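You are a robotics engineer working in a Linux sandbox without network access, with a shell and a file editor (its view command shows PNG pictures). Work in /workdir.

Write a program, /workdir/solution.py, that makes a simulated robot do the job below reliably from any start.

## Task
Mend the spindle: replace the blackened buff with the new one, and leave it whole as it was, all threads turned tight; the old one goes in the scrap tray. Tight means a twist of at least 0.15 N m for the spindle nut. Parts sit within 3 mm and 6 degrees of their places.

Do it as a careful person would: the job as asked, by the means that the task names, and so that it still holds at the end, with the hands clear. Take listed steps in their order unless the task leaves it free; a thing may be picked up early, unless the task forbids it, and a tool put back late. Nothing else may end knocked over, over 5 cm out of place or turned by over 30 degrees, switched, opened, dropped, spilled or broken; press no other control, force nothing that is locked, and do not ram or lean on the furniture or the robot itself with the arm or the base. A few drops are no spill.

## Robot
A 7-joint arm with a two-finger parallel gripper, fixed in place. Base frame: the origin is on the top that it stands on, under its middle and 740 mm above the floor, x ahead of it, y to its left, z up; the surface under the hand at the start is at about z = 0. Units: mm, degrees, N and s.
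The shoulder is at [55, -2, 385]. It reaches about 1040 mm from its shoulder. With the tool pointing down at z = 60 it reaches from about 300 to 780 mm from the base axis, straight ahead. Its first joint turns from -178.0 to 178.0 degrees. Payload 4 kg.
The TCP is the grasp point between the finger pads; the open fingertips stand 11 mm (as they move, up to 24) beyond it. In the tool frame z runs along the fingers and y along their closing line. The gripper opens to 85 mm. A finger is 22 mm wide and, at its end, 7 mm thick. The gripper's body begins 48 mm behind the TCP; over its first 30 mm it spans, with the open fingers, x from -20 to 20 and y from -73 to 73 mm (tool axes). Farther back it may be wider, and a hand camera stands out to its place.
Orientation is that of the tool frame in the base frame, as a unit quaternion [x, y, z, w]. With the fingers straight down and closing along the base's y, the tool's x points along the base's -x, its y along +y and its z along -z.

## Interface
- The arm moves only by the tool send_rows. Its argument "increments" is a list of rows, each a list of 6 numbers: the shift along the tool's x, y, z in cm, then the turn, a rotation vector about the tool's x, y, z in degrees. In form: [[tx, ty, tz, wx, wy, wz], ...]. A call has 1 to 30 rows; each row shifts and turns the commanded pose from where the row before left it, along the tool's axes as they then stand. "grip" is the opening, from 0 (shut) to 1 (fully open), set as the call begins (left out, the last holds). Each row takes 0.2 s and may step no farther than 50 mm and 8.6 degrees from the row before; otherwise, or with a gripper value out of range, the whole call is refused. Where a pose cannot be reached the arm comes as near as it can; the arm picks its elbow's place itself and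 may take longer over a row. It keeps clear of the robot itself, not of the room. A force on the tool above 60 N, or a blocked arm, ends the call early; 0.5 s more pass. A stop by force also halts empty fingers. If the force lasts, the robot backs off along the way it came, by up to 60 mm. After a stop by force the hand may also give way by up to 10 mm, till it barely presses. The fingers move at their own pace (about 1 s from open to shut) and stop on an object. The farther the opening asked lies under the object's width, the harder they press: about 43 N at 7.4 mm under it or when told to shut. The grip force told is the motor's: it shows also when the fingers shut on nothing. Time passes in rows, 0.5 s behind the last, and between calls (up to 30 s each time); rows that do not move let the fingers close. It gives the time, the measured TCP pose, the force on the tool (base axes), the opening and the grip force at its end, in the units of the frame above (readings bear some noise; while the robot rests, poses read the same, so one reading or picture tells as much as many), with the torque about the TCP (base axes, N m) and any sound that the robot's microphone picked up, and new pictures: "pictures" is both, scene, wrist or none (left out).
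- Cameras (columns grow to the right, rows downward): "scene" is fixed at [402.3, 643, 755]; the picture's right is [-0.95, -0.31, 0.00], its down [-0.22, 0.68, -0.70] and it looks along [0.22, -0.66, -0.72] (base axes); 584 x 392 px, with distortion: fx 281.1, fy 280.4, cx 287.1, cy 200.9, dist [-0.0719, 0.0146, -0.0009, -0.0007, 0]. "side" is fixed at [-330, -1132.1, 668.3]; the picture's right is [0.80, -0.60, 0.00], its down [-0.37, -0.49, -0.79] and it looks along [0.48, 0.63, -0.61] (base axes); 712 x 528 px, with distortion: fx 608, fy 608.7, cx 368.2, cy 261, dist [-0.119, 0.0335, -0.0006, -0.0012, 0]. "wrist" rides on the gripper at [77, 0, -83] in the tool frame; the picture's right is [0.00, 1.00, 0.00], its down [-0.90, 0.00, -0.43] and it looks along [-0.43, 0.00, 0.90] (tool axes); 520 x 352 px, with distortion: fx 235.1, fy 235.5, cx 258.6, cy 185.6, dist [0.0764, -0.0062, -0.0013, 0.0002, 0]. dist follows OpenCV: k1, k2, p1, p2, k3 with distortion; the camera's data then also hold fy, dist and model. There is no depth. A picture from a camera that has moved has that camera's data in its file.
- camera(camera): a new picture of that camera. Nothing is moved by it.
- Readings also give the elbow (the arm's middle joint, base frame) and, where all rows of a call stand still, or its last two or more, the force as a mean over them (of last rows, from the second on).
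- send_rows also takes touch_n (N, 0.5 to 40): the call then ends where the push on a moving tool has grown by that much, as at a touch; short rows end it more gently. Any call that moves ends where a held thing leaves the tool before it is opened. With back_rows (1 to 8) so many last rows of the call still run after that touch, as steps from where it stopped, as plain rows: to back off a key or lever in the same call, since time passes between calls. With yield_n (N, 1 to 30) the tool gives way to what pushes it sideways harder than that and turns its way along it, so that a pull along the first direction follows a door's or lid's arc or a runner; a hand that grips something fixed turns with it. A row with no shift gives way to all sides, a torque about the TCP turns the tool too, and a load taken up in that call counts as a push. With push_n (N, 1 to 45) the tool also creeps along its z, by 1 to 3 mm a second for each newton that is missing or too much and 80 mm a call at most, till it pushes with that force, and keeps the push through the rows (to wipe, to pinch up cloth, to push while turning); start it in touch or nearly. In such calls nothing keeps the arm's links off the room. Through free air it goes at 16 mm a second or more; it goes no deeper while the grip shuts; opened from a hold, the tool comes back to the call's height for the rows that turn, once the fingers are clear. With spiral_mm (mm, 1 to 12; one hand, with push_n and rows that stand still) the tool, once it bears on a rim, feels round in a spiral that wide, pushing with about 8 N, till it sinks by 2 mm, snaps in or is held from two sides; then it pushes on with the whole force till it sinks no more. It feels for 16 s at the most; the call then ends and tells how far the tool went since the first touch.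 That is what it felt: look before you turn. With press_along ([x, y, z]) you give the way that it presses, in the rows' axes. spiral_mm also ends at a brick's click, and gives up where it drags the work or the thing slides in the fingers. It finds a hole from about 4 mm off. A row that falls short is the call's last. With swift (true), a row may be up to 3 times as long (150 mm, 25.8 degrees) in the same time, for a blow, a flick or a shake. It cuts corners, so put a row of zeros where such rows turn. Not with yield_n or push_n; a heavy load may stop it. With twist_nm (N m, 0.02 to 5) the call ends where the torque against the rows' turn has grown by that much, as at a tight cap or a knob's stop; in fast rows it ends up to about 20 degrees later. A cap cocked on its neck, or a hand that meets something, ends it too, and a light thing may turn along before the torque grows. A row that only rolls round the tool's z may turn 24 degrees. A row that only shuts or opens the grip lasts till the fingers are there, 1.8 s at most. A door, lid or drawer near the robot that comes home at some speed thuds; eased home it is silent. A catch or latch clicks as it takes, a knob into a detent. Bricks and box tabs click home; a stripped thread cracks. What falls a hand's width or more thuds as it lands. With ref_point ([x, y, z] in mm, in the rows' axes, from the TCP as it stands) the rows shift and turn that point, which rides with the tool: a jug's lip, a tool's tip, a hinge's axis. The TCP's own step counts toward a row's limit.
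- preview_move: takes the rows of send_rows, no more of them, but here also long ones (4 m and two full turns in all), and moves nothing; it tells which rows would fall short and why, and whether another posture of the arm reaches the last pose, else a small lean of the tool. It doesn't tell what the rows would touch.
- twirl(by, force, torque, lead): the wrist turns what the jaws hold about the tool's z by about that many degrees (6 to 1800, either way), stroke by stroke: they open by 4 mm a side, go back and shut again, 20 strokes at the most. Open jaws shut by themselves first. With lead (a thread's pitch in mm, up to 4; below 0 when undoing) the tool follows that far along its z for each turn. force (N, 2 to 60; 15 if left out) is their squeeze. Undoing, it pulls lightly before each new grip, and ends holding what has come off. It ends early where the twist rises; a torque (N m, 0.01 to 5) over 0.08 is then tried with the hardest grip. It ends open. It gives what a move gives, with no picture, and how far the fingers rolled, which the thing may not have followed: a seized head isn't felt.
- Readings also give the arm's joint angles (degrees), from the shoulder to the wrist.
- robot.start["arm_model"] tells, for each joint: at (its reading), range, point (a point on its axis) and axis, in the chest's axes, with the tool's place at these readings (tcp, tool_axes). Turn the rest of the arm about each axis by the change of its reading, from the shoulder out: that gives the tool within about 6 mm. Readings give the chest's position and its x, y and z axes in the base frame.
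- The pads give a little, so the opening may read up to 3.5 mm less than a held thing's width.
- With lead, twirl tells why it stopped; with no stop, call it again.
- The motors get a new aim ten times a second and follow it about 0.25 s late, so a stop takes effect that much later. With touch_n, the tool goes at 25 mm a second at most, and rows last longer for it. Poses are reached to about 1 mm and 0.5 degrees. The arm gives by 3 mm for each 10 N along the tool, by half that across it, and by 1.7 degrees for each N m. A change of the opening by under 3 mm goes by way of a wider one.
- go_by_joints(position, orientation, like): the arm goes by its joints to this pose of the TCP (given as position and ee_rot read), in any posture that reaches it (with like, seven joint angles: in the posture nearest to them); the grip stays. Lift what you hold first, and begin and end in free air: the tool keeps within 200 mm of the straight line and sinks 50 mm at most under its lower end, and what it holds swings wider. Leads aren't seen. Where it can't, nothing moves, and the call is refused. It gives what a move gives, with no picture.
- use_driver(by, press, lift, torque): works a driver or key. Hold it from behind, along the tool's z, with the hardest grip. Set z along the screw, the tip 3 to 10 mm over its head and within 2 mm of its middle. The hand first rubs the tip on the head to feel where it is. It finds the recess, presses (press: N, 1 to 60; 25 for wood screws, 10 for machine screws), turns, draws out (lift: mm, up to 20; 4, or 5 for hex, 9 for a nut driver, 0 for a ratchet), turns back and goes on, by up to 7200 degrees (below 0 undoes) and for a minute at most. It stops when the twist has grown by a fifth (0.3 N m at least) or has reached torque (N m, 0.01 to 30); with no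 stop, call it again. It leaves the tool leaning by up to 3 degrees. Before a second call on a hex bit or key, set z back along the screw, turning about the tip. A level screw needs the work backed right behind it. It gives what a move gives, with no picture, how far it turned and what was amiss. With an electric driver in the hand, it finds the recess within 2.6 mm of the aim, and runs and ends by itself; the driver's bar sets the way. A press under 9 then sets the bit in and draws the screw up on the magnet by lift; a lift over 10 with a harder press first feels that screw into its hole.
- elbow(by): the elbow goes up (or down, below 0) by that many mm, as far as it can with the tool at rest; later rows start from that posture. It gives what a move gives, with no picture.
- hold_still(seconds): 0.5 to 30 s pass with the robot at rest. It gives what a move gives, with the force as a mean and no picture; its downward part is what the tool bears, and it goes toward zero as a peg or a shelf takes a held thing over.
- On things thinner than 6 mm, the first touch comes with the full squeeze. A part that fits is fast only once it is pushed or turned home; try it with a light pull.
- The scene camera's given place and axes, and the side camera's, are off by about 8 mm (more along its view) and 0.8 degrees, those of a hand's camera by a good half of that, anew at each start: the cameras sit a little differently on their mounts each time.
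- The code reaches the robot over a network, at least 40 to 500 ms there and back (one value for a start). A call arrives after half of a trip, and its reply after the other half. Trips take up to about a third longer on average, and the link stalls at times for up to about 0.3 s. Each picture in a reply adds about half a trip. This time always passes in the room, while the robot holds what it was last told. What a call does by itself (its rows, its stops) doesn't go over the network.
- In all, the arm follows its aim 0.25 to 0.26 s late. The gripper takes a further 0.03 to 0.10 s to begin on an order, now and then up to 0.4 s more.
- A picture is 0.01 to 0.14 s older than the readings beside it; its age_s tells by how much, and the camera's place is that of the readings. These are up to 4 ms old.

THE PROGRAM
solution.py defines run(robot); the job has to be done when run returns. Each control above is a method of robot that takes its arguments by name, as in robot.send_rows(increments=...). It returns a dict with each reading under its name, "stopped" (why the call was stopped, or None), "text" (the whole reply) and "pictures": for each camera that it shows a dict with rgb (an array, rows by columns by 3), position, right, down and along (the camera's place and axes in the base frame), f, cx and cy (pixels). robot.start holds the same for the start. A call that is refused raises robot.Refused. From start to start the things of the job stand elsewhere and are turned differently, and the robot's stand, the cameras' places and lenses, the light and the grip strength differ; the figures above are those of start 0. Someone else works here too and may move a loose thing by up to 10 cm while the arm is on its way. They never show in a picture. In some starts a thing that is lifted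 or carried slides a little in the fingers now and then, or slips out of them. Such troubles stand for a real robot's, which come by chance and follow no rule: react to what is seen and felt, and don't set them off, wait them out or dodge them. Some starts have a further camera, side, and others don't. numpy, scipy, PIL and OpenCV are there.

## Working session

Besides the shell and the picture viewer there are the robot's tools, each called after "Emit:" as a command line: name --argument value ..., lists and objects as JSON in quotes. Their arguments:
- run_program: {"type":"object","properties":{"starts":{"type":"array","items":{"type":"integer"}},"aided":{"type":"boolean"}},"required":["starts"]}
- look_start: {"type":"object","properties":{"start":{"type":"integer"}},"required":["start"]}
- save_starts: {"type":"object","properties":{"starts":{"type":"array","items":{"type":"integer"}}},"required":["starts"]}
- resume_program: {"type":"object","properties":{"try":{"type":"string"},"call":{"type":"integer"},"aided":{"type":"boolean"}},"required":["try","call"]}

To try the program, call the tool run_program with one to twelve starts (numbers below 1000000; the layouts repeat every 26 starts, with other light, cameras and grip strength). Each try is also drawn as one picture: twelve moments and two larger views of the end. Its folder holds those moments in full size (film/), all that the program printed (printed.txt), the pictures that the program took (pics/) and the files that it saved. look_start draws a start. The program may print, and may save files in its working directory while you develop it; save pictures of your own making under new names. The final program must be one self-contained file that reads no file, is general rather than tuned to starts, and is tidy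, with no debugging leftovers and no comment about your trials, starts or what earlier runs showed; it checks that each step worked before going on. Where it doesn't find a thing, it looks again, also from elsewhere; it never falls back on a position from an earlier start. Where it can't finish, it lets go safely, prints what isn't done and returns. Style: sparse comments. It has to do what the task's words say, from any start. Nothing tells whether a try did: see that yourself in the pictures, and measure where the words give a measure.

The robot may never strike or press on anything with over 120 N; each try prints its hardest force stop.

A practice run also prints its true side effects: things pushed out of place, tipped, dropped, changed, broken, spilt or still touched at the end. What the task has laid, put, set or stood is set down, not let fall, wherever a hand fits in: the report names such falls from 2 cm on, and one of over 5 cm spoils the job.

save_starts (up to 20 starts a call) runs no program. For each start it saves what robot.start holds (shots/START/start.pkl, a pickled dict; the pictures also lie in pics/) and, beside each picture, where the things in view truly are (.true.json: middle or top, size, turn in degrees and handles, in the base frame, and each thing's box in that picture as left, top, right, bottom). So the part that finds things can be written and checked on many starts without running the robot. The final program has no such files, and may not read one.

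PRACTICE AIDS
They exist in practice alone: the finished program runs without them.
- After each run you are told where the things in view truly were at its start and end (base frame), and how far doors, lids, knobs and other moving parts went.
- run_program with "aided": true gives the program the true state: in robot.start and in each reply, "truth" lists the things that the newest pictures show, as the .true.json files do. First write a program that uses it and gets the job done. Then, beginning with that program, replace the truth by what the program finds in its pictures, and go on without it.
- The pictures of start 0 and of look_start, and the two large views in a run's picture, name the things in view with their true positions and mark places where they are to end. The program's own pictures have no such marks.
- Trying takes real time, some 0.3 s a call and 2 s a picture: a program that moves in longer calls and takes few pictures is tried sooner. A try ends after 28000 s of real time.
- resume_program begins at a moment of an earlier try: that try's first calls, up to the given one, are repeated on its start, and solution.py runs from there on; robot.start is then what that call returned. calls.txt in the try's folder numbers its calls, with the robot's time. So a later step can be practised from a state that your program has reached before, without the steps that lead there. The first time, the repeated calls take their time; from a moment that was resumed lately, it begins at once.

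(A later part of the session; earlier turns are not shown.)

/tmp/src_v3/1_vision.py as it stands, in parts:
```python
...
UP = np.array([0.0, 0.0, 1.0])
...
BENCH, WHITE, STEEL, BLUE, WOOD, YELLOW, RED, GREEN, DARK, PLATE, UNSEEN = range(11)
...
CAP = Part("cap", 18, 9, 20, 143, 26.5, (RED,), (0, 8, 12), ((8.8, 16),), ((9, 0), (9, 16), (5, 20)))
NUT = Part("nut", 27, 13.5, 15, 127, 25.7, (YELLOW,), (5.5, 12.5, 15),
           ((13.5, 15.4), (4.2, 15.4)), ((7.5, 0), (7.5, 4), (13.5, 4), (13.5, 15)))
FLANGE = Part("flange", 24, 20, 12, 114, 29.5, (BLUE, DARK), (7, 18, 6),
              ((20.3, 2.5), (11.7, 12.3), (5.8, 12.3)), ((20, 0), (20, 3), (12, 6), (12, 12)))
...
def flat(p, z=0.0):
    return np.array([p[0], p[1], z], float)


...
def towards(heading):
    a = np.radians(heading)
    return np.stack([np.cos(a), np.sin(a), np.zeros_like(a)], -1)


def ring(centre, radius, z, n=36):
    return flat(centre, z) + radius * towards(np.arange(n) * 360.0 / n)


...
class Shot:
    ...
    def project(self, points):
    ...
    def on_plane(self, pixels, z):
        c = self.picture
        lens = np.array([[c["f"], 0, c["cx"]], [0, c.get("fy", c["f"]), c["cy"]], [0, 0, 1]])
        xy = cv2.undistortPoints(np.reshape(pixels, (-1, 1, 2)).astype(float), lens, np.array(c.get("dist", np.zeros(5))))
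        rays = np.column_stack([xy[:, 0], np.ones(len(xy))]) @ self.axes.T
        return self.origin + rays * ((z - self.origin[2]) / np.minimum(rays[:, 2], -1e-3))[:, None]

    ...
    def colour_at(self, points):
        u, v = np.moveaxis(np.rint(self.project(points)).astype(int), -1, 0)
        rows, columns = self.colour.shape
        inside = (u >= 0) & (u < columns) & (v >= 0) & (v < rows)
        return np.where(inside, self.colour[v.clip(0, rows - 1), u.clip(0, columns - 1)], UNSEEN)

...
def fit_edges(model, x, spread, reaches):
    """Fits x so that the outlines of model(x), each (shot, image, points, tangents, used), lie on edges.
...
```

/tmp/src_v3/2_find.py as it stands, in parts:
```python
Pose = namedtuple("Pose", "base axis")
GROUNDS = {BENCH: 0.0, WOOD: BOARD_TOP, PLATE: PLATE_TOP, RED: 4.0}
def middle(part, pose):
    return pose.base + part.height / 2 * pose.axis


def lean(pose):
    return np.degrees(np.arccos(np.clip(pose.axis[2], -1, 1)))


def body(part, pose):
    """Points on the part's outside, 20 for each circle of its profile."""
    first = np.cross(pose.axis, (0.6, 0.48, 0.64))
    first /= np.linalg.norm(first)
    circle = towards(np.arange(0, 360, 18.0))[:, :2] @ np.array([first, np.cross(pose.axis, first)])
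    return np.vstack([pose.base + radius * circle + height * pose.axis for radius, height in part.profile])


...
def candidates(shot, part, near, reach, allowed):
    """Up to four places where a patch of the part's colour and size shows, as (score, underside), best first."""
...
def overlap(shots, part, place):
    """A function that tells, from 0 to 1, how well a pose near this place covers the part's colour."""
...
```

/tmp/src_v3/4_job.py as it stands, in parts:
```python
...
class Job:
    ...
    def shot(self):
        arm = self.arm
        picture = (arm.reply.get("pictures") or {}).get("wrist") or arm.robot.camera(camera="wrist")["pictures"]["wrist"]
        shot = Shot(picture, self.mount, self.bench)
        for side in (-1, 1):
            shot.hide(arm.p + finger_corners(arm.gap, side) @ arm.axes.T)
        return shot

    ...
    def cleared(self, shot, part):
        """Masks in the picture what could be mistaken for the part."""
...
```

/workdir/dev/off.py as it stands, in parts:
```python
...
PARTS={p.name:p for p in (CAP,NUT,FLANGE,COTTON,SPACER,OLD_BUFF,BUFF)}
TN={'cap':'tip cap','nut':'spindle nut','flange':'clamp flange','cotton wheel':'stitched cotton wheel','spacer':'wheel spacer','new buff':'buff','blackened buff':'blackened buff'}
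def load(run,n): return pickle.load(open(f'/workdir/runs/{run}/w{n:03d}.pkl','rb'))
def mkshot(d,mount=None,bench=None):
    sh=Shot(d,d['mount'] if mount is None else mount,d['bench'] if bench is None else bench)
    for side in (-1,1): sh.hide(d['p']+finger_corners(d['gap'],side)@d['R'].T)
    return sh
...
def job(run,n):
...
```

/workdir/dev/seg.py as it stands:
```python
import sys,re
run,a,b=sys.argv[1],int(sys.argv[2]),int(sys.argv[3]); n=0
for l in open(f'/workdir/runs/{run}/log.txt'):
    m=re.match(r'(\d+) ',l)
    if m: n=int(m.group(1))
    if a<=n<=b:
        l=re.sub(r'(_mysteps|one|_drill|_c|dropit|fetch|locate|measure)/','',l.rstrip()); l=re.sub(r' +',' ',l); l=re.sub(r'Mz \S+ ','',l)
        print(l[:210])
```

```bash
cd /workdir; grep -h "SLID\|HELD" runs/014_start2/log.txt | tr -s ' ' | head -40; echo; python3 dev/seg.py 014_start2 186 192;  python3 dev/seg.py 014_start2 245 250; python3 dev/seg.py 014_start2 262 281
```

```text
 HELD tip cap [-0. 0.2 17.2] 0
 HELD spindle nut [ 0.5 0.3 18.9] 0
 HELD clamp flange [-0. -0.4 23.8] 0
 HELD stitched cotton wheel [ 0.7 0.2 13.8] 0
 HELD wheel spacer [ 0.6 -0.4 18.4] 0
 HELD spindle nut [ 0.3 -0.1 17.8] 0
 HELD tip cap [-0.3 0.2 16.8] 0
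 HELD tip cap [-1. 0.3 22.8] 90
 HELD tip cap [-9.7 0.7 23.3] 80
 SLID tip cap [-12.2 -0. 24. ] [-2.5 -0.8 0.7] [251.0, 455.0, 66.0] 74
 SLID tip cap [-14.4 0.2 25.3] [-2.2 0.2 1.3] [458.0, 272.0, 12.0] 16
 SLID tip cap [-21.4 -72. 108.8] [ -7.1 -72.2 83.6] [-5.0, 342.0, 11.0] 134
 HELD wheel spacer [-0.9 -0.5 18.2] 0
 HELD clamp flange [ 0.7 0.1 22.9] 0
 HELD clamp flange [-4.8 0. 27.2] 25
 HELD stitched cotton wheel [-0. -0.4 15.1] 0
 HELD stitched cotton wheel [ 1. -0.3 15.2] 180

186 455.0 park/set_down/go 13 {'touch_n': 3} [275.7 452.3 36.6] h135 t58 F [ 1.1 -0.5 1. ] g 17.1 q [-50 -2 34 116] the force on the tool changed by a
187 456.4 park/set_down/go_z/go 2 [276. 450.4 88.4] h135 t58 F [-0.7 -0.4 0.5] g 17.1 q [-52 -4 34 113]
 # set_down () -> False
188 458.8 park/set_down/travel/go 4 [424.9 362.4 90.2] h117 t58 F [-0.5 0.2 0.4] g 17.1 q [-51 -6 38 114]
189 460.5 park/set_down/travel/go 1 [427.1 360.1 51.9] h117 t58 F [-0.3 0.3 -0.7] g 17.1 q [-49 -4 37 116]
190 462.8 park/set_down/go 13 {'touch_n': 3} [428.5 361.5 36.6] h117 t58 F [0.4 0.5 1.3] g 17.1 q [-49 -3 37 116] the force on the tool changed by a
191 464.0 park/set_down/go_z/go 2 [428.5 360.6 89.4] h117 t58 F [-0.2 0.1 0.4] g 17.1 q [-51 -4 38 113]
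 # set_down () -> False
192 465.6 park/set_down/travel/go 3 [347.8 305.1 90.5] h118 t58 F [-0.2 -0.8 -0.4] g 17.1 q [-50 -2 29 116]
245 559.5 dropit 2 [393.2 535.1 204.1] h52 t-0 F [ 1. 0.8 -1.2] g 23.2 q [ -8 8 68 -10]
INJECT spacer 25
246 561.0 dropit 1 {'grip': 32} [390.3 554.6 204.5] h52 t-0 F [-0.2 -0.2 -0.7] g 31.8 q [ -8 7 71 -11]
 TRUE wheel spacer [368.0, 557.0, 23.0] 0
247 562.3 close_view/look/travel/go 3 {'grip': 70} [391.2 555.5 205. ] h55 t0 F [0. 0. 0.1] g 70.1 q [-9 8 71 -8]
 # find_upright (spacer) -> ([367.17 555.63 12. ] [-0. 0. 1.])
 # fit_tumbled (spacer) -> (([367.18 555.52 12. ] [0. 0. 1.]) 0.87)
 # fit_tumbled (spacer) -> (([313.3 641.42 0. ] [0. 0. 1.]) 0.57)
 # fit_tumbled (spacer) -> (([363.44 664.13 11.92] [-0.9 0.43 0. ]) 0.44)
 # fit_tumbled (spacer) -> (([294.54 625.55 0. ] [0. 0. 1.]) 0.51)
248 565.0 close_view/look/travel/go 3 {'grip': 70} [367.8 556.7 205. ] h56 t0 F [-0.3 -0.2 -0.3] g 70.1 q [-9 8 69 -9]
 # find_upright (spacer) -> ([367.63 555.9 12. ] [0. 0. 1.])
 # fit_tumbled (spacer) -> (([366.72 554.58 12. ] [0. 0. 1.]) 0.82)
 # fit_tumbled (spacer) -> (([314.4 643.32 0. ] [0. 0. 1.]) 0.57)
 # fit_tumbled (spacer) -> (([260.66 592.53 0. ] [0. 0. 1.]) 0.55)
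 # fit_tumbled (spacer) -> (([235.59 551.08 11.97] [-0.6 0.8 0. ]) 0.59)
249 567.9 close_view/look/travel/go 6 {'grip': 70} [294.1 534.2 204.5] h16 t0 F [-0.5 0.3 -0.5] g 70.1 q [ 0 0 60 -50]
250 569.8 close_view/look/travel/go 5 {'grip': 70} [292.7 534.1 109.1] h16 t0 F [ 0.2 0.4 -0.4] g 70.1 q [ 0 0 49 -50]
 # fit_tumbled (spacer) -> (([368.37 556.27 12. ] [0. 0. 1.]) 0.78)
FAILED the spacer could not be picked up
262 592.4 close_view/look/travel/go 5 {'grip': 70} [315.6 370.9 108.5] h50 t-0 F [ 0. 0.3 -0.7] g 70.2 q [ -7 10 31 -14]
 # find_upright (flange) -> None
 # fit_tumbled (flange) -> (([328.48 397.86 0. ] [0. 0. 1.]) 0.90)
263 594.4 close_view/look/travel/go 3 {'grip': 70} [327.7 397.9 108.1] h50 t0 F [0.3 0.2 0.2] g 70.2 q [ -8 10 35 -14]
 # find_upright (flange) -> ([332.55 403.57 22.34] [0.39 0.14 0.91])
 # fit_tumbled (flange) -> (([327.62 396.64 0. ] [0. 0. 1.]) 0.87)
264 596.6 close_view/look/travel/go 4 {'grip': 70} [278.7 338.7 108.3] h50 t0 F [-0.8 -0.4 -0.2] g 70.2 q [ -7 10 25 -16]
 # fit_tumbled (flange) -> (([328.17 397.76 0. ] [0. 0. 1.]) 0.84)
265 599.4 pick/travel/go 6 {'grip': 37} [327. 398.1 89.6] h5 t-0 F [-0.5 -0.5 -0.3] g 37.2 q [ 4 -6 32 -45]
266 600.4 pick/travel/go 1 {'grip': 37} [327.8 399.2 63.1] h6 t-0 F [-0.1 -0.3 0.5] g 37.2 q [ 4 -6 29 -45]
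267 601.7 pick/go_exactly/go 3 [327.6 399. 58.8] h6 t-0 F [-0.4 0.2 -0.2] g 37.2 q [ 4 -6 28 -45]
268 603.1 pick/go_exactly/go 3 [328. 398. 59.9] h5 t-0 F [ 0.1 -0. -0. ] g 37.2 q [ 4 -6 29 -45]
269 605.2 pick/go 7 {'touch_n': 4} [328.4 398.4 38.4] h5 t-0 F [ 0.3 -0.7 0.8] g 37.6 q [ 4 -7 27 -45] the force on the tool changed by a
270 606.2 pick/go_z/go 1 [328.2 398.4 39.8] h5 t-0 F [-0.2 0.6 0.3] g 37.3 q [ 4 -7 27 -45]
271 607.7 pick/go_z/go 3 [328.8 397.1 90.4] h5 t-0 F [0. 0.3 0.1] g 37.3 q [ 5 -6 33 -45]
 # pick (flange) -> False
272 610.0 close_view/look/travel/go 8 {'grip': 70} [327.6 398.3 109.9] h50 t0 F [-0.2 0.1 0. ] g 70.1 q [ -7 9 35 -14]
 # find_upright (flange) -> ([329.84 399.01 9.65] [0.21 0.22 0.95])
 # fit_tumbled (flange) -> (([327.55 396.83 0. ] [0. 0. 1.]) 0.89)
273 612.3 close_view/look/travel/go 4 {'grip': 70} [278.5 339.7 111.3] h50 t0 F [-0.4 -0.4 -0.1] g 70.1 q [ -6 10 25 -16]
 # fit_tumbled (flange) -> (([328.72 397.97 0. ] [0. 0. 1.]) 0.83)
274 617.9 pick/travel/go 20 {'grip': 37} [330.6 401.2 89.2] h200 t-0 F [-1.1 0. -0.3] g 37.3 q [-43 53 47 101]
275 618.9 pick/travel/go 1 {'grip': 37} [331.6 400.9 72.3] h200 t-0 F [ 0.3 0.2 -0.4] g 37.3 q [-42 55 45 100]
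276 620.3 pick/go_exactly/go 3 [330.5 400.1 68.6] h200 t-0 F [-0.2 -0.1 -0.1] g 37.3 q [-41 55 44 100]
277 622.4 pick/go 7 {'touch_n': 4} [329.6 400.1 38.1] h200 t-0 F [-0.8 -0.5 0.5] g 37.3 q [-39 58 41 98]
278 624.3 pick/close_on/set_gap 1 {'grip': 14} [331. 400.8 41. ] h200 t-1 F [0.6 0.1 3.5] g 23.5 q [-39 58 41 98]
 MOVED clamp flange [335.0, 403.0, 14.0] 25
279 625.7 pick/go_z/go 3 [331.3 400.3 89.2] h200 t-0 F [ 0.7 -0.1 -0.1] g 23.5 q [-43 53 46 101]
 HELD clamp flange [-4.8 0. 27.2] 25
 # pick (flange) -> True
FAILED there is no room to set the flange down
280 629.4 withdraw/go_z/go 18 {'touch_n': 3} [331.2 400.4 41. ] h200 t-0 F [0.4 0.3 0.8] g 23.5 q [-39 57 41 98] the force on the tool changed by a
281 630.9 withdraw/let_go/set_gap 1 {'grip': 36} [331.1 400.4 40.9] h200 t-0 F [-0.1 0.1 0.1] g 35.7 q [-39 57 41 98]
 TRUE clamp flange [336.0, 402.0, 14.0] 26
```

```bash
cd /workdir; python3 dev/seg.py 014_start17 590 613; python3 dev/seg.py 014_start9 304 318; cat /tmp/e.py
```

```text
590 1160.9 dropit 1 {'grip': 35} [ -22.8 -511.6 204.4] h269 t0 F [-0.6 -0.4 -0.6] g 34.7 q [ 2 -2 52 9] thud
 TRUE spindle nut [-16.0, -549.0, 8.0] 0
591 1162.6 close_view/look/travel/go 5 {'grip': 70} [ -22.7 -510.9 111.1] h267 t0 F [ 0.1 -0.4 -0.4] g 70.9 q [ 1 -1 40 8]
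 # find_upright (nut) -> ([ -16.38 -550.48 0.01] [-0. -0. 1.])
 # fit_tumbled (nut) -> (([ -16.25 -549.92 0. ] [0. 0. 1.]) 0.91)
592 1164.7 close_view/look/travel/go 5 {'grip': 70} [ -13.6 -548.2 204.5] h268 t0 F [ 0.3 -0.1 0.7] g 70.9 q [ 2 -2 56 7]
 # find_upright (nut) -> ([ -16.36 -549.74 0. ] [-0. -0. 1.])
 # fit_tumbled (nut) -> (([ -16.55 -548.97 0. ] [0. 0. 1.]) 0.88)
593 1166.7 close_view/look/travel/go 5 {'grip': 70} [ -12.9 -470.8 109.1] h268 t0 F [ 0. 0.1 -0.7] g 70.9 q [ 2 -2 34 9]
 # fit_tumbled (nut) -> (([ -20.25 -552.22 3.61] [0.42 0.24 0.88]) 0.86)
 # collar_shows () -> False
594 1168.5 pick/travel/go 3 [ -15.4 -471.7 204. ] h268 t0 F [-0.4 -0.5 -0.1] g 70.9 q [ 3 -2 47 9]
595 1173.2 pick/travel/go 20 {'grip': 40} [ -16.2 -547.9 204.2] h118 t-0 F [-0.4 0.4 -0.7] g 39.8 q [ 41 -34 63 -119]
596 1174.8 pick/travel/go 4 {'grip': 40} [ -16.7 -546.4 58.9] h118 t-0 F [-0.5 0.2 0.9] g 39.8 q [ 33 -41 47 -113]
597 1176.0 pick/go_exactly/go 3 [ -16.1 -547.5 55.5] h118 t-0 F [ 0.4 0.1 -0.1] g 39.8 q [ 33 -42 47 -113]
598 1177.3 pick/go_exactly/go 3 [ -16.8 -548.9 55.1] h118 t-0 F [-0.2 -0.3 -0.1] g 39.8 q [ 34 -42 46 -114]
599 1178.6 pick/go_exactly/go 3 [ -16.1 -550.5 56.6] h118 t-0 F [0.2 0.2 0. ] g 39.8 q [ 33 -42 47 -114]
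600 1180.5 pick/go 7 {'touch_n': 4} [ -15.9 -549.6 38.5] h118 t-0 F [-0.1 -1.2 1.1] g 39.8 q [ 33 -43 46 -113] the force on the tool changed by a
601 1181.3 pick/go_z/go 1 [ -15.9 -549.5 40. ] h118 t-0 F [ 0.6 -0.2 0.2] g 39.8 q [ 33 -42 46 -113]
602 1182.6 pick/go_z/go 3 [ -16.3 -549.7 90.5] h118 t-0 F [ 0.6 -0.2 1. ] g 39.8 q [ 35 -40 51 -114]
 # pick (nut) -> False
603 1183.9 close_view/look/travel/go 3 [ -16.1 -549.6 206.9] h118 t0 F [ 1.1 -0.4 0.1] g 39.8 q [ 41 -34 64 -119]
604 1189.0 close_view/look/travel/go 22 {'grip': 70} [ -16.7 -550.6 205.1] h268 t-0 F [-0. 0.1 -0.1] g 70.6 q [ 4 -3 57 9]
 # find_upright (nut) -> ([ -16.09 -549.58 0. ] [ 0. -0. 1.])
 # fit_tumbled (nut) -> (([ -16.01 -547.83 0. ] [0. 0. 1.]) 0.88)
605 1191.1 close_view/look/travel/go 5 {'grip': 70} [ -15. -472.8 111.2] h268 t-0 F [-0.4 0. -0.8] g 70.6 q [ 2 -3 35 10]
 # fit_tumbled (nut) -> (([ -12.12 -548.11 3.57] [-0.43 -0.22 0.88]) 0.86)
 # collar_shows () -> False
606 1192.8 pick/travel/go 3 [ -13.8 -472.7 208.2] h268 t0 F [-0.6 0.2 -1.1] g 70.6 q [ 3 -2 48 10]
607 1195.7 pick/travel/go 11 {'grip': 40} [ -23.6 -544.7 206. ] h-32 t50 F [-0.8 -0.9 -0.1] g 39.8 q [-56 -1 38 91]
608 1197.2 pick/travel/go 4 {'grip': 40} [ -21.9 -544.9 59.9] h-32 t50 F [-0.1 0.2 0.3] g 39.8 q [-51 4 29 99]
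609 1198.5 pick/go_exactly/go 3 [ -23. -544.3 56. ] h-32 t50 F [-0.1 -0.1 -0. ] g 39.8 q [-51 5 29 99]
610 1199.7 pick/go_exactly/go 3 [ -23.9 -544.6 54.6] h-32 t50 F [0. 0.1 0.1] g 39.8 q [-51 5 29 100]
611 1201.6 pick/go 7 {'touch_n': 4} [ -24.4 -544.8 38.9] h-32 t50 F [0.2 0.4 0.3] g 39.8 q [-50 5 29 100] the force on the tool changed by a
612 1202.5 pick/go_z/go 1 [ -24.4 -545. 40.7] h-32 t50 F [0.3 0.4 0.5] g 39.8 q [-50 5 29 100]
613 1203.7 pick/go_z/go 3 [ -24.3 -545.3 89. ] h-32 t50 F [-0.1 -0.7 0.1] g 39.8 q [-52 4 30 97]
 # pick (nut) -> False
304 630.1 dropit 1 {'grip': 35} [ 230.9 -568.3 205.9] h-77 t0 F [-0.1 0.6 0.1] g 34.9 q [-8 7 62 -8] thud
 TRUE spindle nut [242.0, -562.0, 8.0] 0
 MOVED tip cap [204.0, -581.0, 10.0] 0
305 631.8 close_view/look/travel/go 5 {'grip': 70} [ 226.7 -566.4 108.9] h-68 t-0 F [ 0.1 -0.3 -0.5] g 70.7 q [-10 10 51 -1]
 # find_upright (nut) -> ([ 242.64 -562.29 0. ] [ 0. -0. 1.])
 # fit_tumbled (nut) -> (([ 242.39 -561.58 0. ] [0. 0. 1.]) 0.95)
306 633.5 close_view/look/travel/go 4 {'grip': 70} [ 199.2 -496.7 110.9] h-68 t-0 F [-0. 0.5 0. ] g 70.7 q [-9 11 40 -2]
 # fit_tumbled (nut) -> (([ 242.34 -561.91 0. ] [0. 0. 1.]) 0.90)
 # collar_shows () -> False
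307 635.9 pick/travel/go 3 [ 203.4 -498.4 207.4] h-68 t-0 F [-0.3 -0.8 0.3] g 70.7 q [-12 9 53 -1]
308 640.1 pick/travel/go 18 {'grip': 40} [ 237.8 -559.9 206. ] h158 t-25 F [ 0.3 -0.2 0. ] g 39.7 q [ 7 -41 43 -88]
309 642.3 pick/travel/go 4 {'grip': 40} [ 239. -561.9 63.6] h159 t-25 F [ 0.1 -0.1 0.4] g 39.7 q [ -2 -48 28 -75]
310 643.7 pick/go_exactly/go 3 [ 240.3 -561.5 59.9] h159 t-25 F [-0.1 0.2 -0.2] g 39.7 q [ -2 -48 27 -75]
311 644.9 pick/go_exactly/go 3 [ 239.7 -561.1 57.9] h159 t-25 F [-0.3 0.1 -0.2] g 39.7 q [ -3 -48 27 -74]
312 647.0 pick/go 7 {'touch_n': 4} [ 238.5 -559.7 36.1] h158 t-25 F [0.1 0.4 0.4] g 39.7 q [ -4 -50 24 -72] the force on the tool changed by a
313 647.9 pick/go_z/go 1 [ 238.6 -559.4 37.9] h158 t-25 F [-0.1 -0.5 0.3] g 39.7 q [ -4 -50 25 -72]
314 649.1 pick/go_z/go 3 [ 238.3 -559.1 90. ] h158 t-25 F [ 0.1 -0.2 -0.6] g 39.7 q [ 0 -48 30 -77]
 # pick (nut) -> False
315 650.5 close_view/look/travel/go 3 [ 237.2 -561.2 203.1] h158 t-25 F [0.2 0. 0. ] g 39.7 q [ 8 -42 43 -87]
316 653.3 close_view/look/travel/go 11 {'grip': 70} [ 242.6 -561.5 203.6] h233 t0 F [-0.7 -0.3 0. ] g 70.8 q [ 7 -6 61 -51]
317 655.0 close_view/look/travel/go 5 {'grip': 70} [ 244. -559.9 109.3] h233 t0 F [ 0.1 -0.2 -0.4] g 70.8 q [ 5 -6 50 -51]
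 # find_upright (nut) -> ([ 241.69 -562.37 0. ] [-0. -0. 1.])
 # fit_tumbled (nut) -> (([ 241.57 -562.55 0. ] [0. 0. 1.]) 0.95)
318 658.7 close_view/look/travel/go 10 {'grip': 70} [ 212.3 -490.4 108.3] h-67 t0 F [ 0.1 0.1 -0.1] g 70.8 q [-9 11 39 -3]
 # fit_tumbled (nut) -> (([ 241.79 -562.23 0. ] [0. 0. 1.]) 0.89)
 # collar_shows () -> False
import sys,pickle,glob,time,numpy as np
exec(''.join(open(f).read() for f in sorted(glob.glob('/workdir/dev/src/*.py'))))
COL=np.array([(60,140,60),(255,255,255),(0,255,255),(80,80,255),(200,120,60),(255,220,0),(255,0,0),(0,255,0),(0,0,0),(120,120,160),(255,0,255)],np.uint8)
rows=[]
for a in sys.argv[1:]:
    f,n=a.split(':'); d=pickle.load(open(f'/workdir/runs/{f}.pkl','rb')); sh=Shot(d,d['mount'],d['bench'])
    t=[v for k,v in d['truth'].items() if n in k][0]
    u,v=sh.project(np.array(t['centre'])).astype(int)
    edgy=np.hypot(*np.gradient(sh.light))>0.07
    ims=[np.pad(x,((70,70),(70,70),(0,0)))[v:v+140,u:u+140] for x in (d['rgb'],COL[sh.colour],np.dstack([edgy*255]*3).astype(np.uint8))]
    rows.append(np.vstack([cv2.resize(i,None,fx=2,fy=2,interpolation=cv2.INTER_CUBIC if k==0 else 0) for k,i in enumerate(ims)]))
cv2.imwrite('/tmp/a.png',np.hstack(rows)[...,::-1])
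```

```bash
cd /workdir; cat > dev/pairs.py <<'E'
exec(open('/workdir/dev/off.py').read())
import os,re
def pairs(runs):
    out=[]
    for run in runs:
        fs=sorted(glob.glob(f'/workdir/runs/{run}/w*.pkl'),key=lambda f:int(re.findall(r'w(\d+)\.pkl',f)[0])); prev=None; seen=set()
        for f in fs:
            d=pickle.load(open(f,'rb')); n=int(re.findall(r'w(\d+)\.pkl',f)[0])
            ok=d['part'] and 'measure' in d['who'] and TN[d['part']] in d['truth']
            if ok and prev and prev[1]['part']==d['part']:
                ts=[d['truth'][TN[d['part']]]]; c=np.array(ts[0]['centre'])
                if np.linalg.norm((d['position']-c)[:2])<25 and np.linalg.norm(d['position']-prev[1]['position'])>30:
                    key=(d['part'],*np.round(c/4),round(ts[0].get('tilt',0)/10))
                    if key not in seen: seen.add(key); out.append((run,prev[0],n,d['part'],c,ts[0].get('tilt')))
            prev=(n,d) if ok else None
    return out
if __name__=='__main__':
    runs=[os.path.basename(r) for r in sorted(glob.glob('/workdir/runs/0*')) if os.path.basename(r)[:3]>='013' and os.path.exists(r+'/log.txt')]
    P=pairs(runs); pickle.dump(P,open('/tmp/pairs.pkl','wb'))
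    for p in P: print(p)
E
python3 dev/pairs.py
```

```text
('013_start1', 132, 133, 'cotton wheel', array([287., 483.,   9.]), 0)
('013_start1', 156, 157, 'spacer', array([586., 460.,   7.]), 0)
('013_start14', 16, 17, 'cap', array([ 135., -635.,   10.]), 0)
('013_start14', 84, 85, 'nut', array([ 114., -750.,    8.]), 0)
('013_start14', 98, 99, 'nut', array([ 118., -721.,    8.]), 0)
('013_start21', 163, 164, 'blackened buff', array([466., 584.,  27.]), 90)
('013_start21', 178, 179, 'blackened buff', array([553., 403.,  26.]), 90)
('013_start21', 192, 193, 'blackened buff', array([561., 399.,   8.]), 180)
('013_start5', 81, 82, 'nut', array([  31., -689.,   14.]), 90)
('013_start5', 95, 96, 'nut', array([ -34., -674.,    8.]), 0)
('014_start17', 128, 129, 'nut', array([ -58., -517.,   14.]), 90)
('014_start17', 146, 147, 'nut', array([ 110., -622.,   14.]), 90)
('014_start17', 160, 161, 'nut', array([ 131., -498.,    8.]), 0)
('014_start17', 187, 188, 'cap', array([-119., -552.,   10.]), 0)
('014_start17', 218, 219, 'spacer', array([   0., -751.,    7.]), 0)
('014_start17', 344, 345, 'flange', array([  23., -593.,   22.]), 0)
('014_start17', 357, 358, 'flange', array([  19., -589.,   22.]), 0)
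('014_start17', 371, 372, 'flange', array([  18., -589.,   22.]), 0)
('014_start17', 387, 388, 'flange', array([  18., -586.,   22.]), 0)
('014_start17', 447, 448, 'nut', array([  65., -556.,    8.]), 180)
('014_start17', 474, 475, 'cap', array([  33., -611.,   26.]), 0)
('014_start17', 562, 563, 'cotton wheel', array([-103., -611.,    9.]), 0)
('014_start17', 592, 593, 'nut', array([ -16., -549.,    8.]), 0)
('014_start2', 143, 144, 'nut', array([267., 566.,   8.]), 180)
('014_start2', 158, 159, 'cap', array([213., 488.,   9.]), 89)
('014_start2', 174, 175, 'cap', array([260., 465.,   9.]), 90)
('014_start2', 248, 250, 'spacer', array([368., 557.,  23.]), 0)
('014_start2', 263, 264, 'flange', array([332., 400.,  15.]), 29)
('014_start2', 283, 295, 'cotton wheel', array([448., 591.,   9.]), 180)
('014_start9', 127, 128, 'nut', array([  23., -600.,    8.]), 0)
('014_start9', 153, 154, 'cap', array([ 206., -581.,   10.]), 0)
('014_start9', 168, 171, 'spacer', array([ 148., -672.,   23.]), 0)
('014_start9', 189, 190, 'flange', array([ 165., -488.,   11.]), 147)
('014_start9', 199, 200, 'flange', array([ 164., -492.,   12.]), 137)
('014_start9', 213, 214, 'flange', array([ 166., -504.,    6.]), 180)
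('014_start9', 270, 271, 'flange', array([ 175., -494.,    6.]), 180)
('014_start9', 280, 281, 'flange', array([ 175., -486.,   12.]), 139)
('014_start9', 305, 306, 'nut', array([ 242., -562.,    8.]), 0)
('014_start9', 337, 338, 'nut', array([  -4., -607.,    8.]), 0)
('014_start9', 366, 367, 'cotton wheel', array([  77., -720.,    9.]), 180)
('014_start9', 404, 405, 'cotton wheel', array([  22., -538.,    9.]), 180)
('014_start9', 432, 434, 'nut', array([ 119., -675.,   24.]), 0)
```

```bash
cd /workdir; python3 /tmp/e.py 014_start17/w344:flange 014_start17/w345:flange 014_start9/w189:flange 014_start9/w190:flange 014_start9/w213:flange 014_start9/w214:flange; cp /tmp/a.png /tmp/a1.png;  python3 /tmp/e.py 014_start17/w447:nut 014_start17/w448:nut 014_start17/w592:nut 014_start17/w593:nut 014_start2/w174:cap 014_start2/w175:cap; python3 -c "
import cv2,numpy as np
a=cv2.imread('/tmp/a1.png'); b=cv2.imread('/tmp/a.png'); cv2.imwrite('/tmp/a.png',np.vstack([a[:560],b[:280]]))"
```

```text
(no output)
```

View /tmp/a.png

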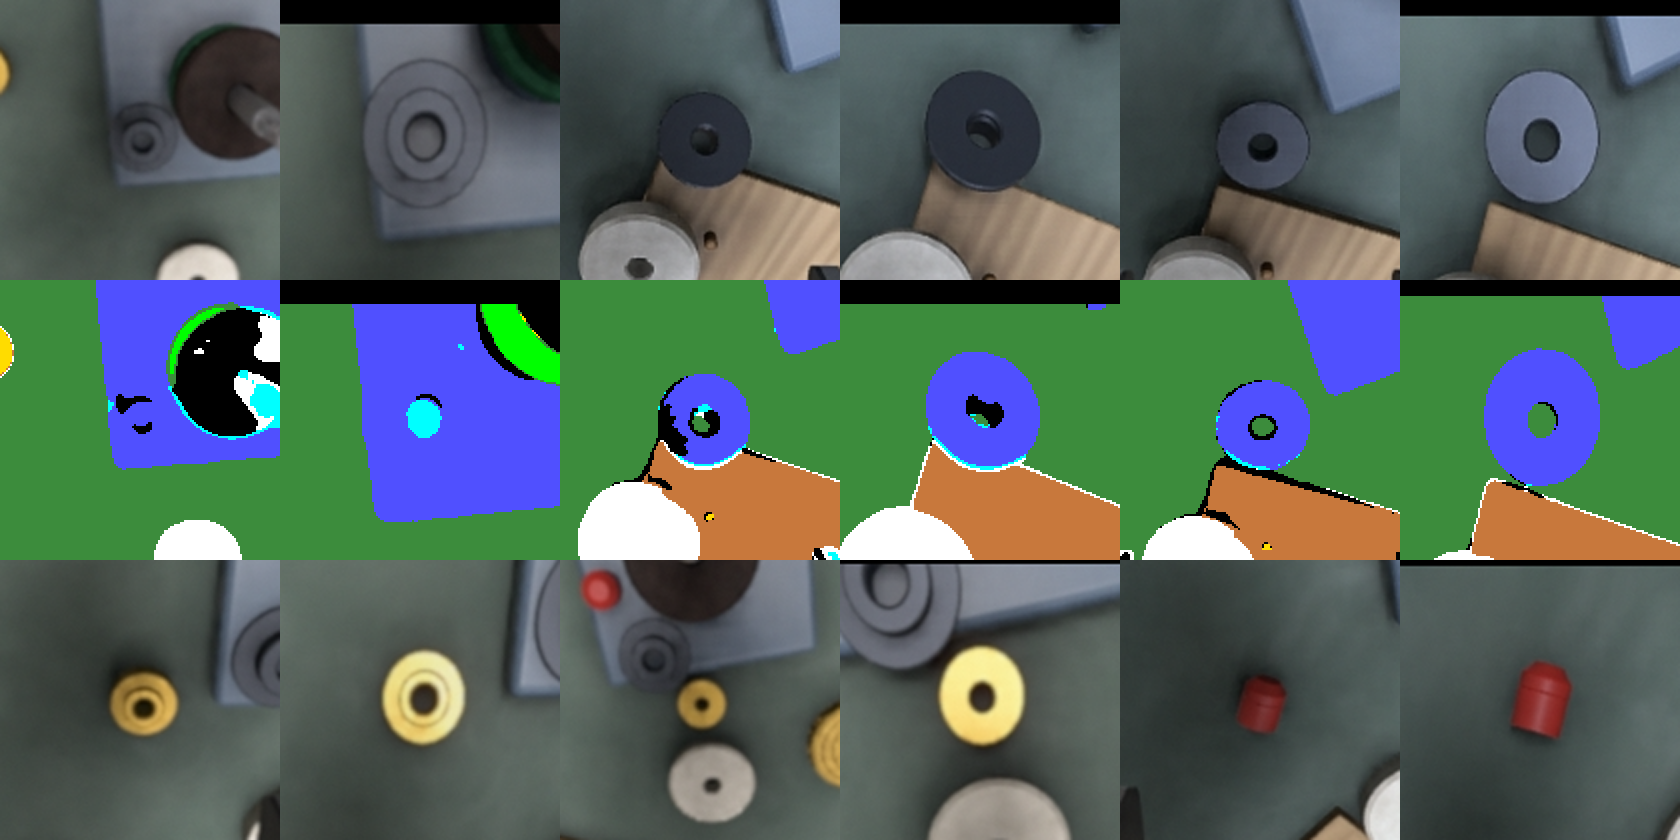

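```bash
cd /workdir; cat > dev/t_gen.py <<'E'
exec(open('/workdir/dev/off.py').read())
GROUNDS[PLATE]=16.0
def circle(axis, count):
    first = np.cross(axis, (0.6, 0.48, 0.64))
    first /= np.linalg.norm(first)
    return towards(np.arange(count) * 360 / count)[:, :2] @ np.array([first, np.cross(axis, first)])
BORE={'cap':4.2,'nut':4.2,'flange':5.8}
def creases(shot, part, pose):
    """The part's circular edges, as far as neither it nor anything known hides them."""
    out = circle(pose.axis, 24)
    bore=BORE.get(part.name,5.4)
    rings = part.profile + ((bore,0),) + ((bore,part.height),)*(part is not CAP)
    points = np.vstack([pose.base + radius * out + height * pose.axis for radius, height in rings])
    ray = (shot.origin - pose.base) / np.linalg.norm(shot.origin - pose.base)
    way = (points - pose.base)[:, None] + np.array([1, 2, 4, 7, 11, 17, 25])[:, None] * ray
    along = way @ pose.axis
    radii, heights = np.transpose(part.profile)
    hidden = np.linalg.norm(way - along[..., None] * pose.axis, axis=-1) < np.interp(along, heights, radii, 0, 0) - 0.2
    tangents = np.tile(np.cross(pose.axis, out), (len(rings), 1))
    used = ~hidden.any(1) & (shot.colour_at(points) != UNSEEN) & (np.abs(tangents @ ray) < 0.97)
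    return shot, shot.tone, points, tangents, used
def refine(shots, part, pose):
    def moved(x):
        axis = Rotation.from_rotvec(x[3:], degrees=True).apply(pose.axis)
        return Pose(middle(part, pose) + x[:3] - part.height / 2 * axis, axis)
    x, q = fit_edges(lambda x: [creases(s, part, moved(x)) for s in shots], np.zeros(6), np.array([4,4,SZ,SA,SA,SA]), (5,3,2,1.5))
    return moved(x), q
SZ,SA=0.7,2.5
def hyps(shots, part, place):
    def resting(x, slant):
        axis = np.cos(np.radians(slant)) * UP + np.sin(np.radians(slant)) * towards(x[2])
        base = flat(x) - part.height / 2 * axis
        return Pose(base + (place[2] - body(part, Pose(base, axis))[:, 2].min()) * UP, axis)
    match, fits = overlap(shots, part, place), []
    for slant in (0, min(np.degrees(np.arcsin(6.5 / part.radius)), 35), 90) + {NUT:(180,),FLANGE:(135,180)}.get(part,()):
        height = middle(part, resting((0, 0, 0), slant))[2]
        start = np.mean([s.on_plane(s.project(place + part.face[2] * UP), height)[0, :2] for s in shots], 0)
        turns = sorted(np.arange(0, 360, 20.0), key=lambda turn: -match(resting((*start, turn), slant)))
        for turn in (turns[0], turns[0] + 180, turns[0] + 90, turns[0]-90) if slant%180 else (0,):
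            x = np.array([*start, turn])
            fit = minimize(lambda x: -match(resting(x, slant)), x, method="Nelder-Mead", options=dict(
                initial_simplex=np.vstack([x, x + np.diag([4, 4, 15])]), xatol=0.5, fatol=0.003, maxfev=70))
            fits.append((slant, resting(fit.x, slant)))
    return fits, match
if __name__=='__main__':
  P=pickle.load(open('/tmp/pairs.pkl','rb'))
  for run,a,b,name,c,tilt in P:
    if len(sys.argv)>1 and name not in sys.argv[1:]: continue
    part=PARTS[name]; j,d,s1=job(run,a); s2=mkshot(load(run,b)); t0=time.time()
    shots=[j.cleared(s,part) for s in (s1,s2)]
    found=candidates(s1,part,flat(c),30,lambda p:True)
    if not found: print(run,a,name,'no candidate'); continue
    p=found[0][1]; top=s1.project(p+part.face[2]*UP)
    around=s1.colour_at(ring(p,part.radius+9,5)); gs=[g for k,g in GROUNDS.items() if (around==k).mean()>0.15] or [0]
    res=[]
    for g in gs:
        place=flat(s1.on_plane(top,g+part.face[2])[0],g)
        fits,match=hyps(shots,part,place)
        for sl,pose in fits:
            r,q=refine(shots,part,pose); res.append((q,match(r),g,sl,r))
    res.sort(key=lambda r:-(r[0]+r[1]))
    print(run,a,name,c[2],tilt,f'{time.time()-t0:.1f}s',' | '.join(f'q{q:.2f} m{m:.2f} g{g:.0f} s{sl:.0f}>{lean(r):.0f} e{np.linalg.norm(middle(part,r)-c):.1f}' for q,m,g,sl,r in res[:3]))
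E
python3 dev/t_gen.py
```

```text
013_start1 132 cotton wheel 9.0 0 3.6s q0.84 m0.95 g0 s0>2 e1.0 | q0.84 m0.95 g0 s14>2 e0.9 | q0.80 m0.96 g0 s14>2 e1.2
013_start1 156 spacer 7.0 0 3.6s q0.75 m0.81 g0 s33>3 e1.4 | q0.73 m0.82 g0 s0>4 e1.1 | q0.71 m0.82 g0 s33>1 e1.2
013_start14 16 cap 10.0 0 3.1s q0.71 m0.91 g0 s0>0 e2.3 | q0.55 m0.77 g0 s90>110 e5.3 | q0.52 m0.78 g0 s90>95 e0.6
013_start14 84 nut 8.0 0 4.1s q0.89 m0.88 g0 s29>5 e1.5 | q0.89 m0.88 g0 s0>5 e1.4 | q0.88 m0.88 g0 s29>5 e1.7
013_start14 98 nut 8.0 0 4.4s q0.73 m0.88 g0 s29>5 e2.1 | q0.70 m0.88 g0 s29>3 e2.4 | q0.70 m0.88 g0 s0>4 e2.2
013_start21 163 blackened buff 27.0 90 6.3s q0.76 m0.59 g4 s90>87 e8.4 | q0.75 m0.58 g0 s90>87 e8.6 | q0.74 m0.58 g4 s90>87 e8.6
013_start21 178 blackened buff 26.0 90 3.5s q0.69 m0.94 g0 s90>86 e0.6 | q0.68 m0.94 g0 s90>86 e0.6 | q0.68 m0.89 g0 s90>89 e5.9
013_start21 192 blackened buff 8.0 180 3.4s q0.71 m0.92 g0 s14>9 e2.9 | q0.69 m0.94 g0 s14>1 e2.5 | q0.69 m0.94 g0 s14>1 e2.5
013_start5 81 nut 14.0 90 7.0s q0.95 m0.93 g0 s90>90 e0.6 | q0.94 m0.93 g4 s90>90 e0.7 | q0.93 m0.93 g4 s90>90 e0.6
013_start5 95 nut 8.0 0 3.6s q0.89 m0.86 g0 s0>3 e0.7 | q0.89 m0.86 g0 s29>4 e0.9 | q0.89 m0.86 g0 s29>3 e0.7
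014_start17 128 nut 14.0 90 4.2s q0.74 m0.78 g0 s90>92 e2.9 | q0.73 m0.78 g0 s90>92 e2.9 | q0.66 m0.85 g0 s90>84 e0.9
014_start17 146 nut 14.0 90 3.2s q0.78 m0.91 g0 s90>87 e0.8 | q0.77 m0.91 g0 s90>87 e0.7 | q0.71 m0.80 g0 s90>89 e2.7
014_start17 160 nut 8.0 0 3.6s q0.89 m0.75 g0 s29>2 e1.8 | q0.88 m0.76 g0 s29>4 e1.8 | q0.89 m0.75 g0 s29>2 e1.8
014_start17 187 cap 10.0 0 3.2s q0.82 m0.93 g0 s0>1 e1.4 | q0.59 m0.88 g0 s35>8 e1.9 | q0.54 m0.83 g0 s90>88 e3.0
014_start17 218 spacer 7.0 0 6.6s q0.73 m0.72 g0 s33>4 e1.4 | q0.73 m0.72 g4 s0>4 e1.5 | q0.73 m0.72 g4 s33>6 e1.7
014_start17 344 flange 22.0 0 9.6s q0.81 m0.49 g0 s19>6 e1.6 | q0.79 m0.49 g0 s180>174 e9.6 | q0.76 m0.49 g16 s19>3 e2.0
014_start17 357 flange 22.0 0 10.5s q0.65 m0.44 g16 s19>4 e3.1 | q0.50 m0.44 g0 s135>137 e18.6 | q0.43 m0.48 g0 s19>25 e16.0
014_start17 371 flange 22.0 0 10.4s q0.53 m0.44 g16 s135>138 e5.5 | q0.48 m0.47 g0 s19>8 e12.8 | q0.50 m0.45 g0 s135>136 e19.2
014_start17 387 flange 22.0 0 10.1s q0.55 m0.50 g0 s90>95 e22.4 | q0.49 m0.52 g16 s135>130 e11.3 | q0.52 m0.48 g16 s180>144 e2.2
014_start17 447 nut 8.0 180 4.5s q0.79 m0.82 g0 s180>175 e1.6 | q0.72 m0.79 g0 s29>6 e1.1 | q0.65 m0.83 g0 s29>4 e1.4
014_start17 474 cap 26.0 0 8.0s q0.78 m0.90 g0 s0>1 e2.1 | q0.77 m0.90 g16 s0>1 e2.2 | q0.77 m0.90 g4 s0>1 e2.2
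014_start17 562 cotton wheel 9.0 0 2.5s q0.80 m0.95 g0 s14>6 e2.2 | q0.80 m0.95 g0 s14>7 e2.4 | q0.76 m0.96 g0 s14>3 e2.1
014_start17 592 nut 8.0 0 3.4s q0.93 m0.87 g0 s29>5 e3.1 | q0.93 m0.87 g0 s29>4 e3.1 | q0.94 m0.87 g0 s0>4 e2.9
014_start2 143 nut 8.0 180 3.6s q0.69 m0.89 g0 s180>176 e0.8 | q0.67 m0.89 g0 s29>2 e4.2 | q0.65 m0.88 g0 s29>5 e4.0
014_start2 158 cap 9.0 89 2.7s q0.90 m0.95 g0 s90>88 e1.3 | q0.64 m0.92 g0 s35>32 e3.6 | q0.64 m0.91 g0 s35>32 e3.3
014_start2 174 cap 9.0 90 3.2s q0.93 m0.95 g0 s90>89 e0.9 | q0.60 m0.92 g0 s35>32 e2.9 | q0.60 m0.92 g0 s35>32 e3.2
014_start2 248 spacer 23.0 0 3.3s q0.66 m0.81 g16 s33>14 e2.0 | q0.63 m0.79 g16 s33>6 e3.6 | q0.58 m0.79 g16 s33>6 e4.4
014_start2 263 flange 15.0 29 4.4s q0.76 m0.87 g0 s19>27 e1.5 | q0.74 m0.87 g0 s0>27 e1.4 | q0.74 m0.87 g0 s19>27 e1.5
014_start2 283 cotton wheel no candidate
014_start9 127 nut 8.0 0 3.5s q0.91 m0.87 g0 s29>4 e1.7 | q0.90 m0.88 g0 s29>3 e1.8 | q0.90 m0.87 g0 s29>2 e1.8
014_start9 153 cap 10.0 0 5.6s q0.71 m0.89 g16 s0>1 e1.2 | q0.71 m0.89 g0 s0>1 e1.0 | q0.54 m0.76 g16 s35>27 e14.3
014_start9 168 spacer 23.0 0 8.0s q0.62 m0.70 g0 s0>1 e1.9 | q0.58 m0.69 g16 s33>3 e1.7 | q0.56 m0.71 g16 s33>3 e1.6
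014_start9 189 flange 11.0 147 11.6s q0.77 m0.85 g9 s135>147 e0.9 | q0.76 m0.85 g9 s135>147 e0.9 | q0.76 m0.85 g9 s135>147 e1.0
014_start9 199 flange 12.0 137 11.5s q0.67 m0.86 g0 s135>135 e1.2 | q0.67 m0.86 g9 s135>135 e1.2 | q0.67 m0.86 g0 s135>135 e1.1
014_start9 213 flange 6.0 180 13.2s q0.65 m0.87 g9 s135>162 e2.5 | q0.64 m0.85 g9 s135>167 e0.9 | q0.63 m0.86 g9 s180>173 e0.3
014_start9 270 flange 6.0 180 12.0s q0.68 m0.85 g9 s135>176 e0.4 | q0.67 m0.86 g0 s180>177 e0.7 | q0.67 m0.85 g0 s135>175 e0.3
014_start9 280 flange 12.0 139 10.2s q0.79 m0.84 g9 s135>141 e1.0 | q0.78 m0.84 g0 s135>141 e1.0 | q0.78 m0.84 g0 s135>141 e1.0
014_start9 305 nut 8.0 0 2.9s q0.93 m0.91 g0 s29>1 e1.4 | q0.93 m0.91 g0 s0>1 e1.4 | q0.94 m0.90 g0 s29>3 e2.0
014_start9 337 nut 8.0 0 3.1s q0.93 m0.89 g0 s29>5 e1.6 | q0.93 m0.89 g0 s0>2 e1.7 | q0.92 m0.89 g0 s29>1 e1.9
014_start9 366 cotton wheel 9.0 180 2.7s q0.75 m0.96 g0 s0>0 e0.3 | q0.73 m0.96 g0 s14>0 e0.3 | q0.75 m0.95 g0 s14>7 e1.4
014_start9 404 cotton wheel 9.0 180 2.9s q0.80 m0.97 g0 s0>0 e0.6 | q0.72 m0.96 g0 s14>8 e3.1 | q0.70 m0.96 g0 s14>8 e3.0
014_start9 432 nut 24.0 0 7.0s q0.80 m0.87 g0 s29>4 e1.3 | q0.80 m0.87 g16 s29>2 e1.7 | q0.79 m0.88 g16 s29>4 e1.3
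```

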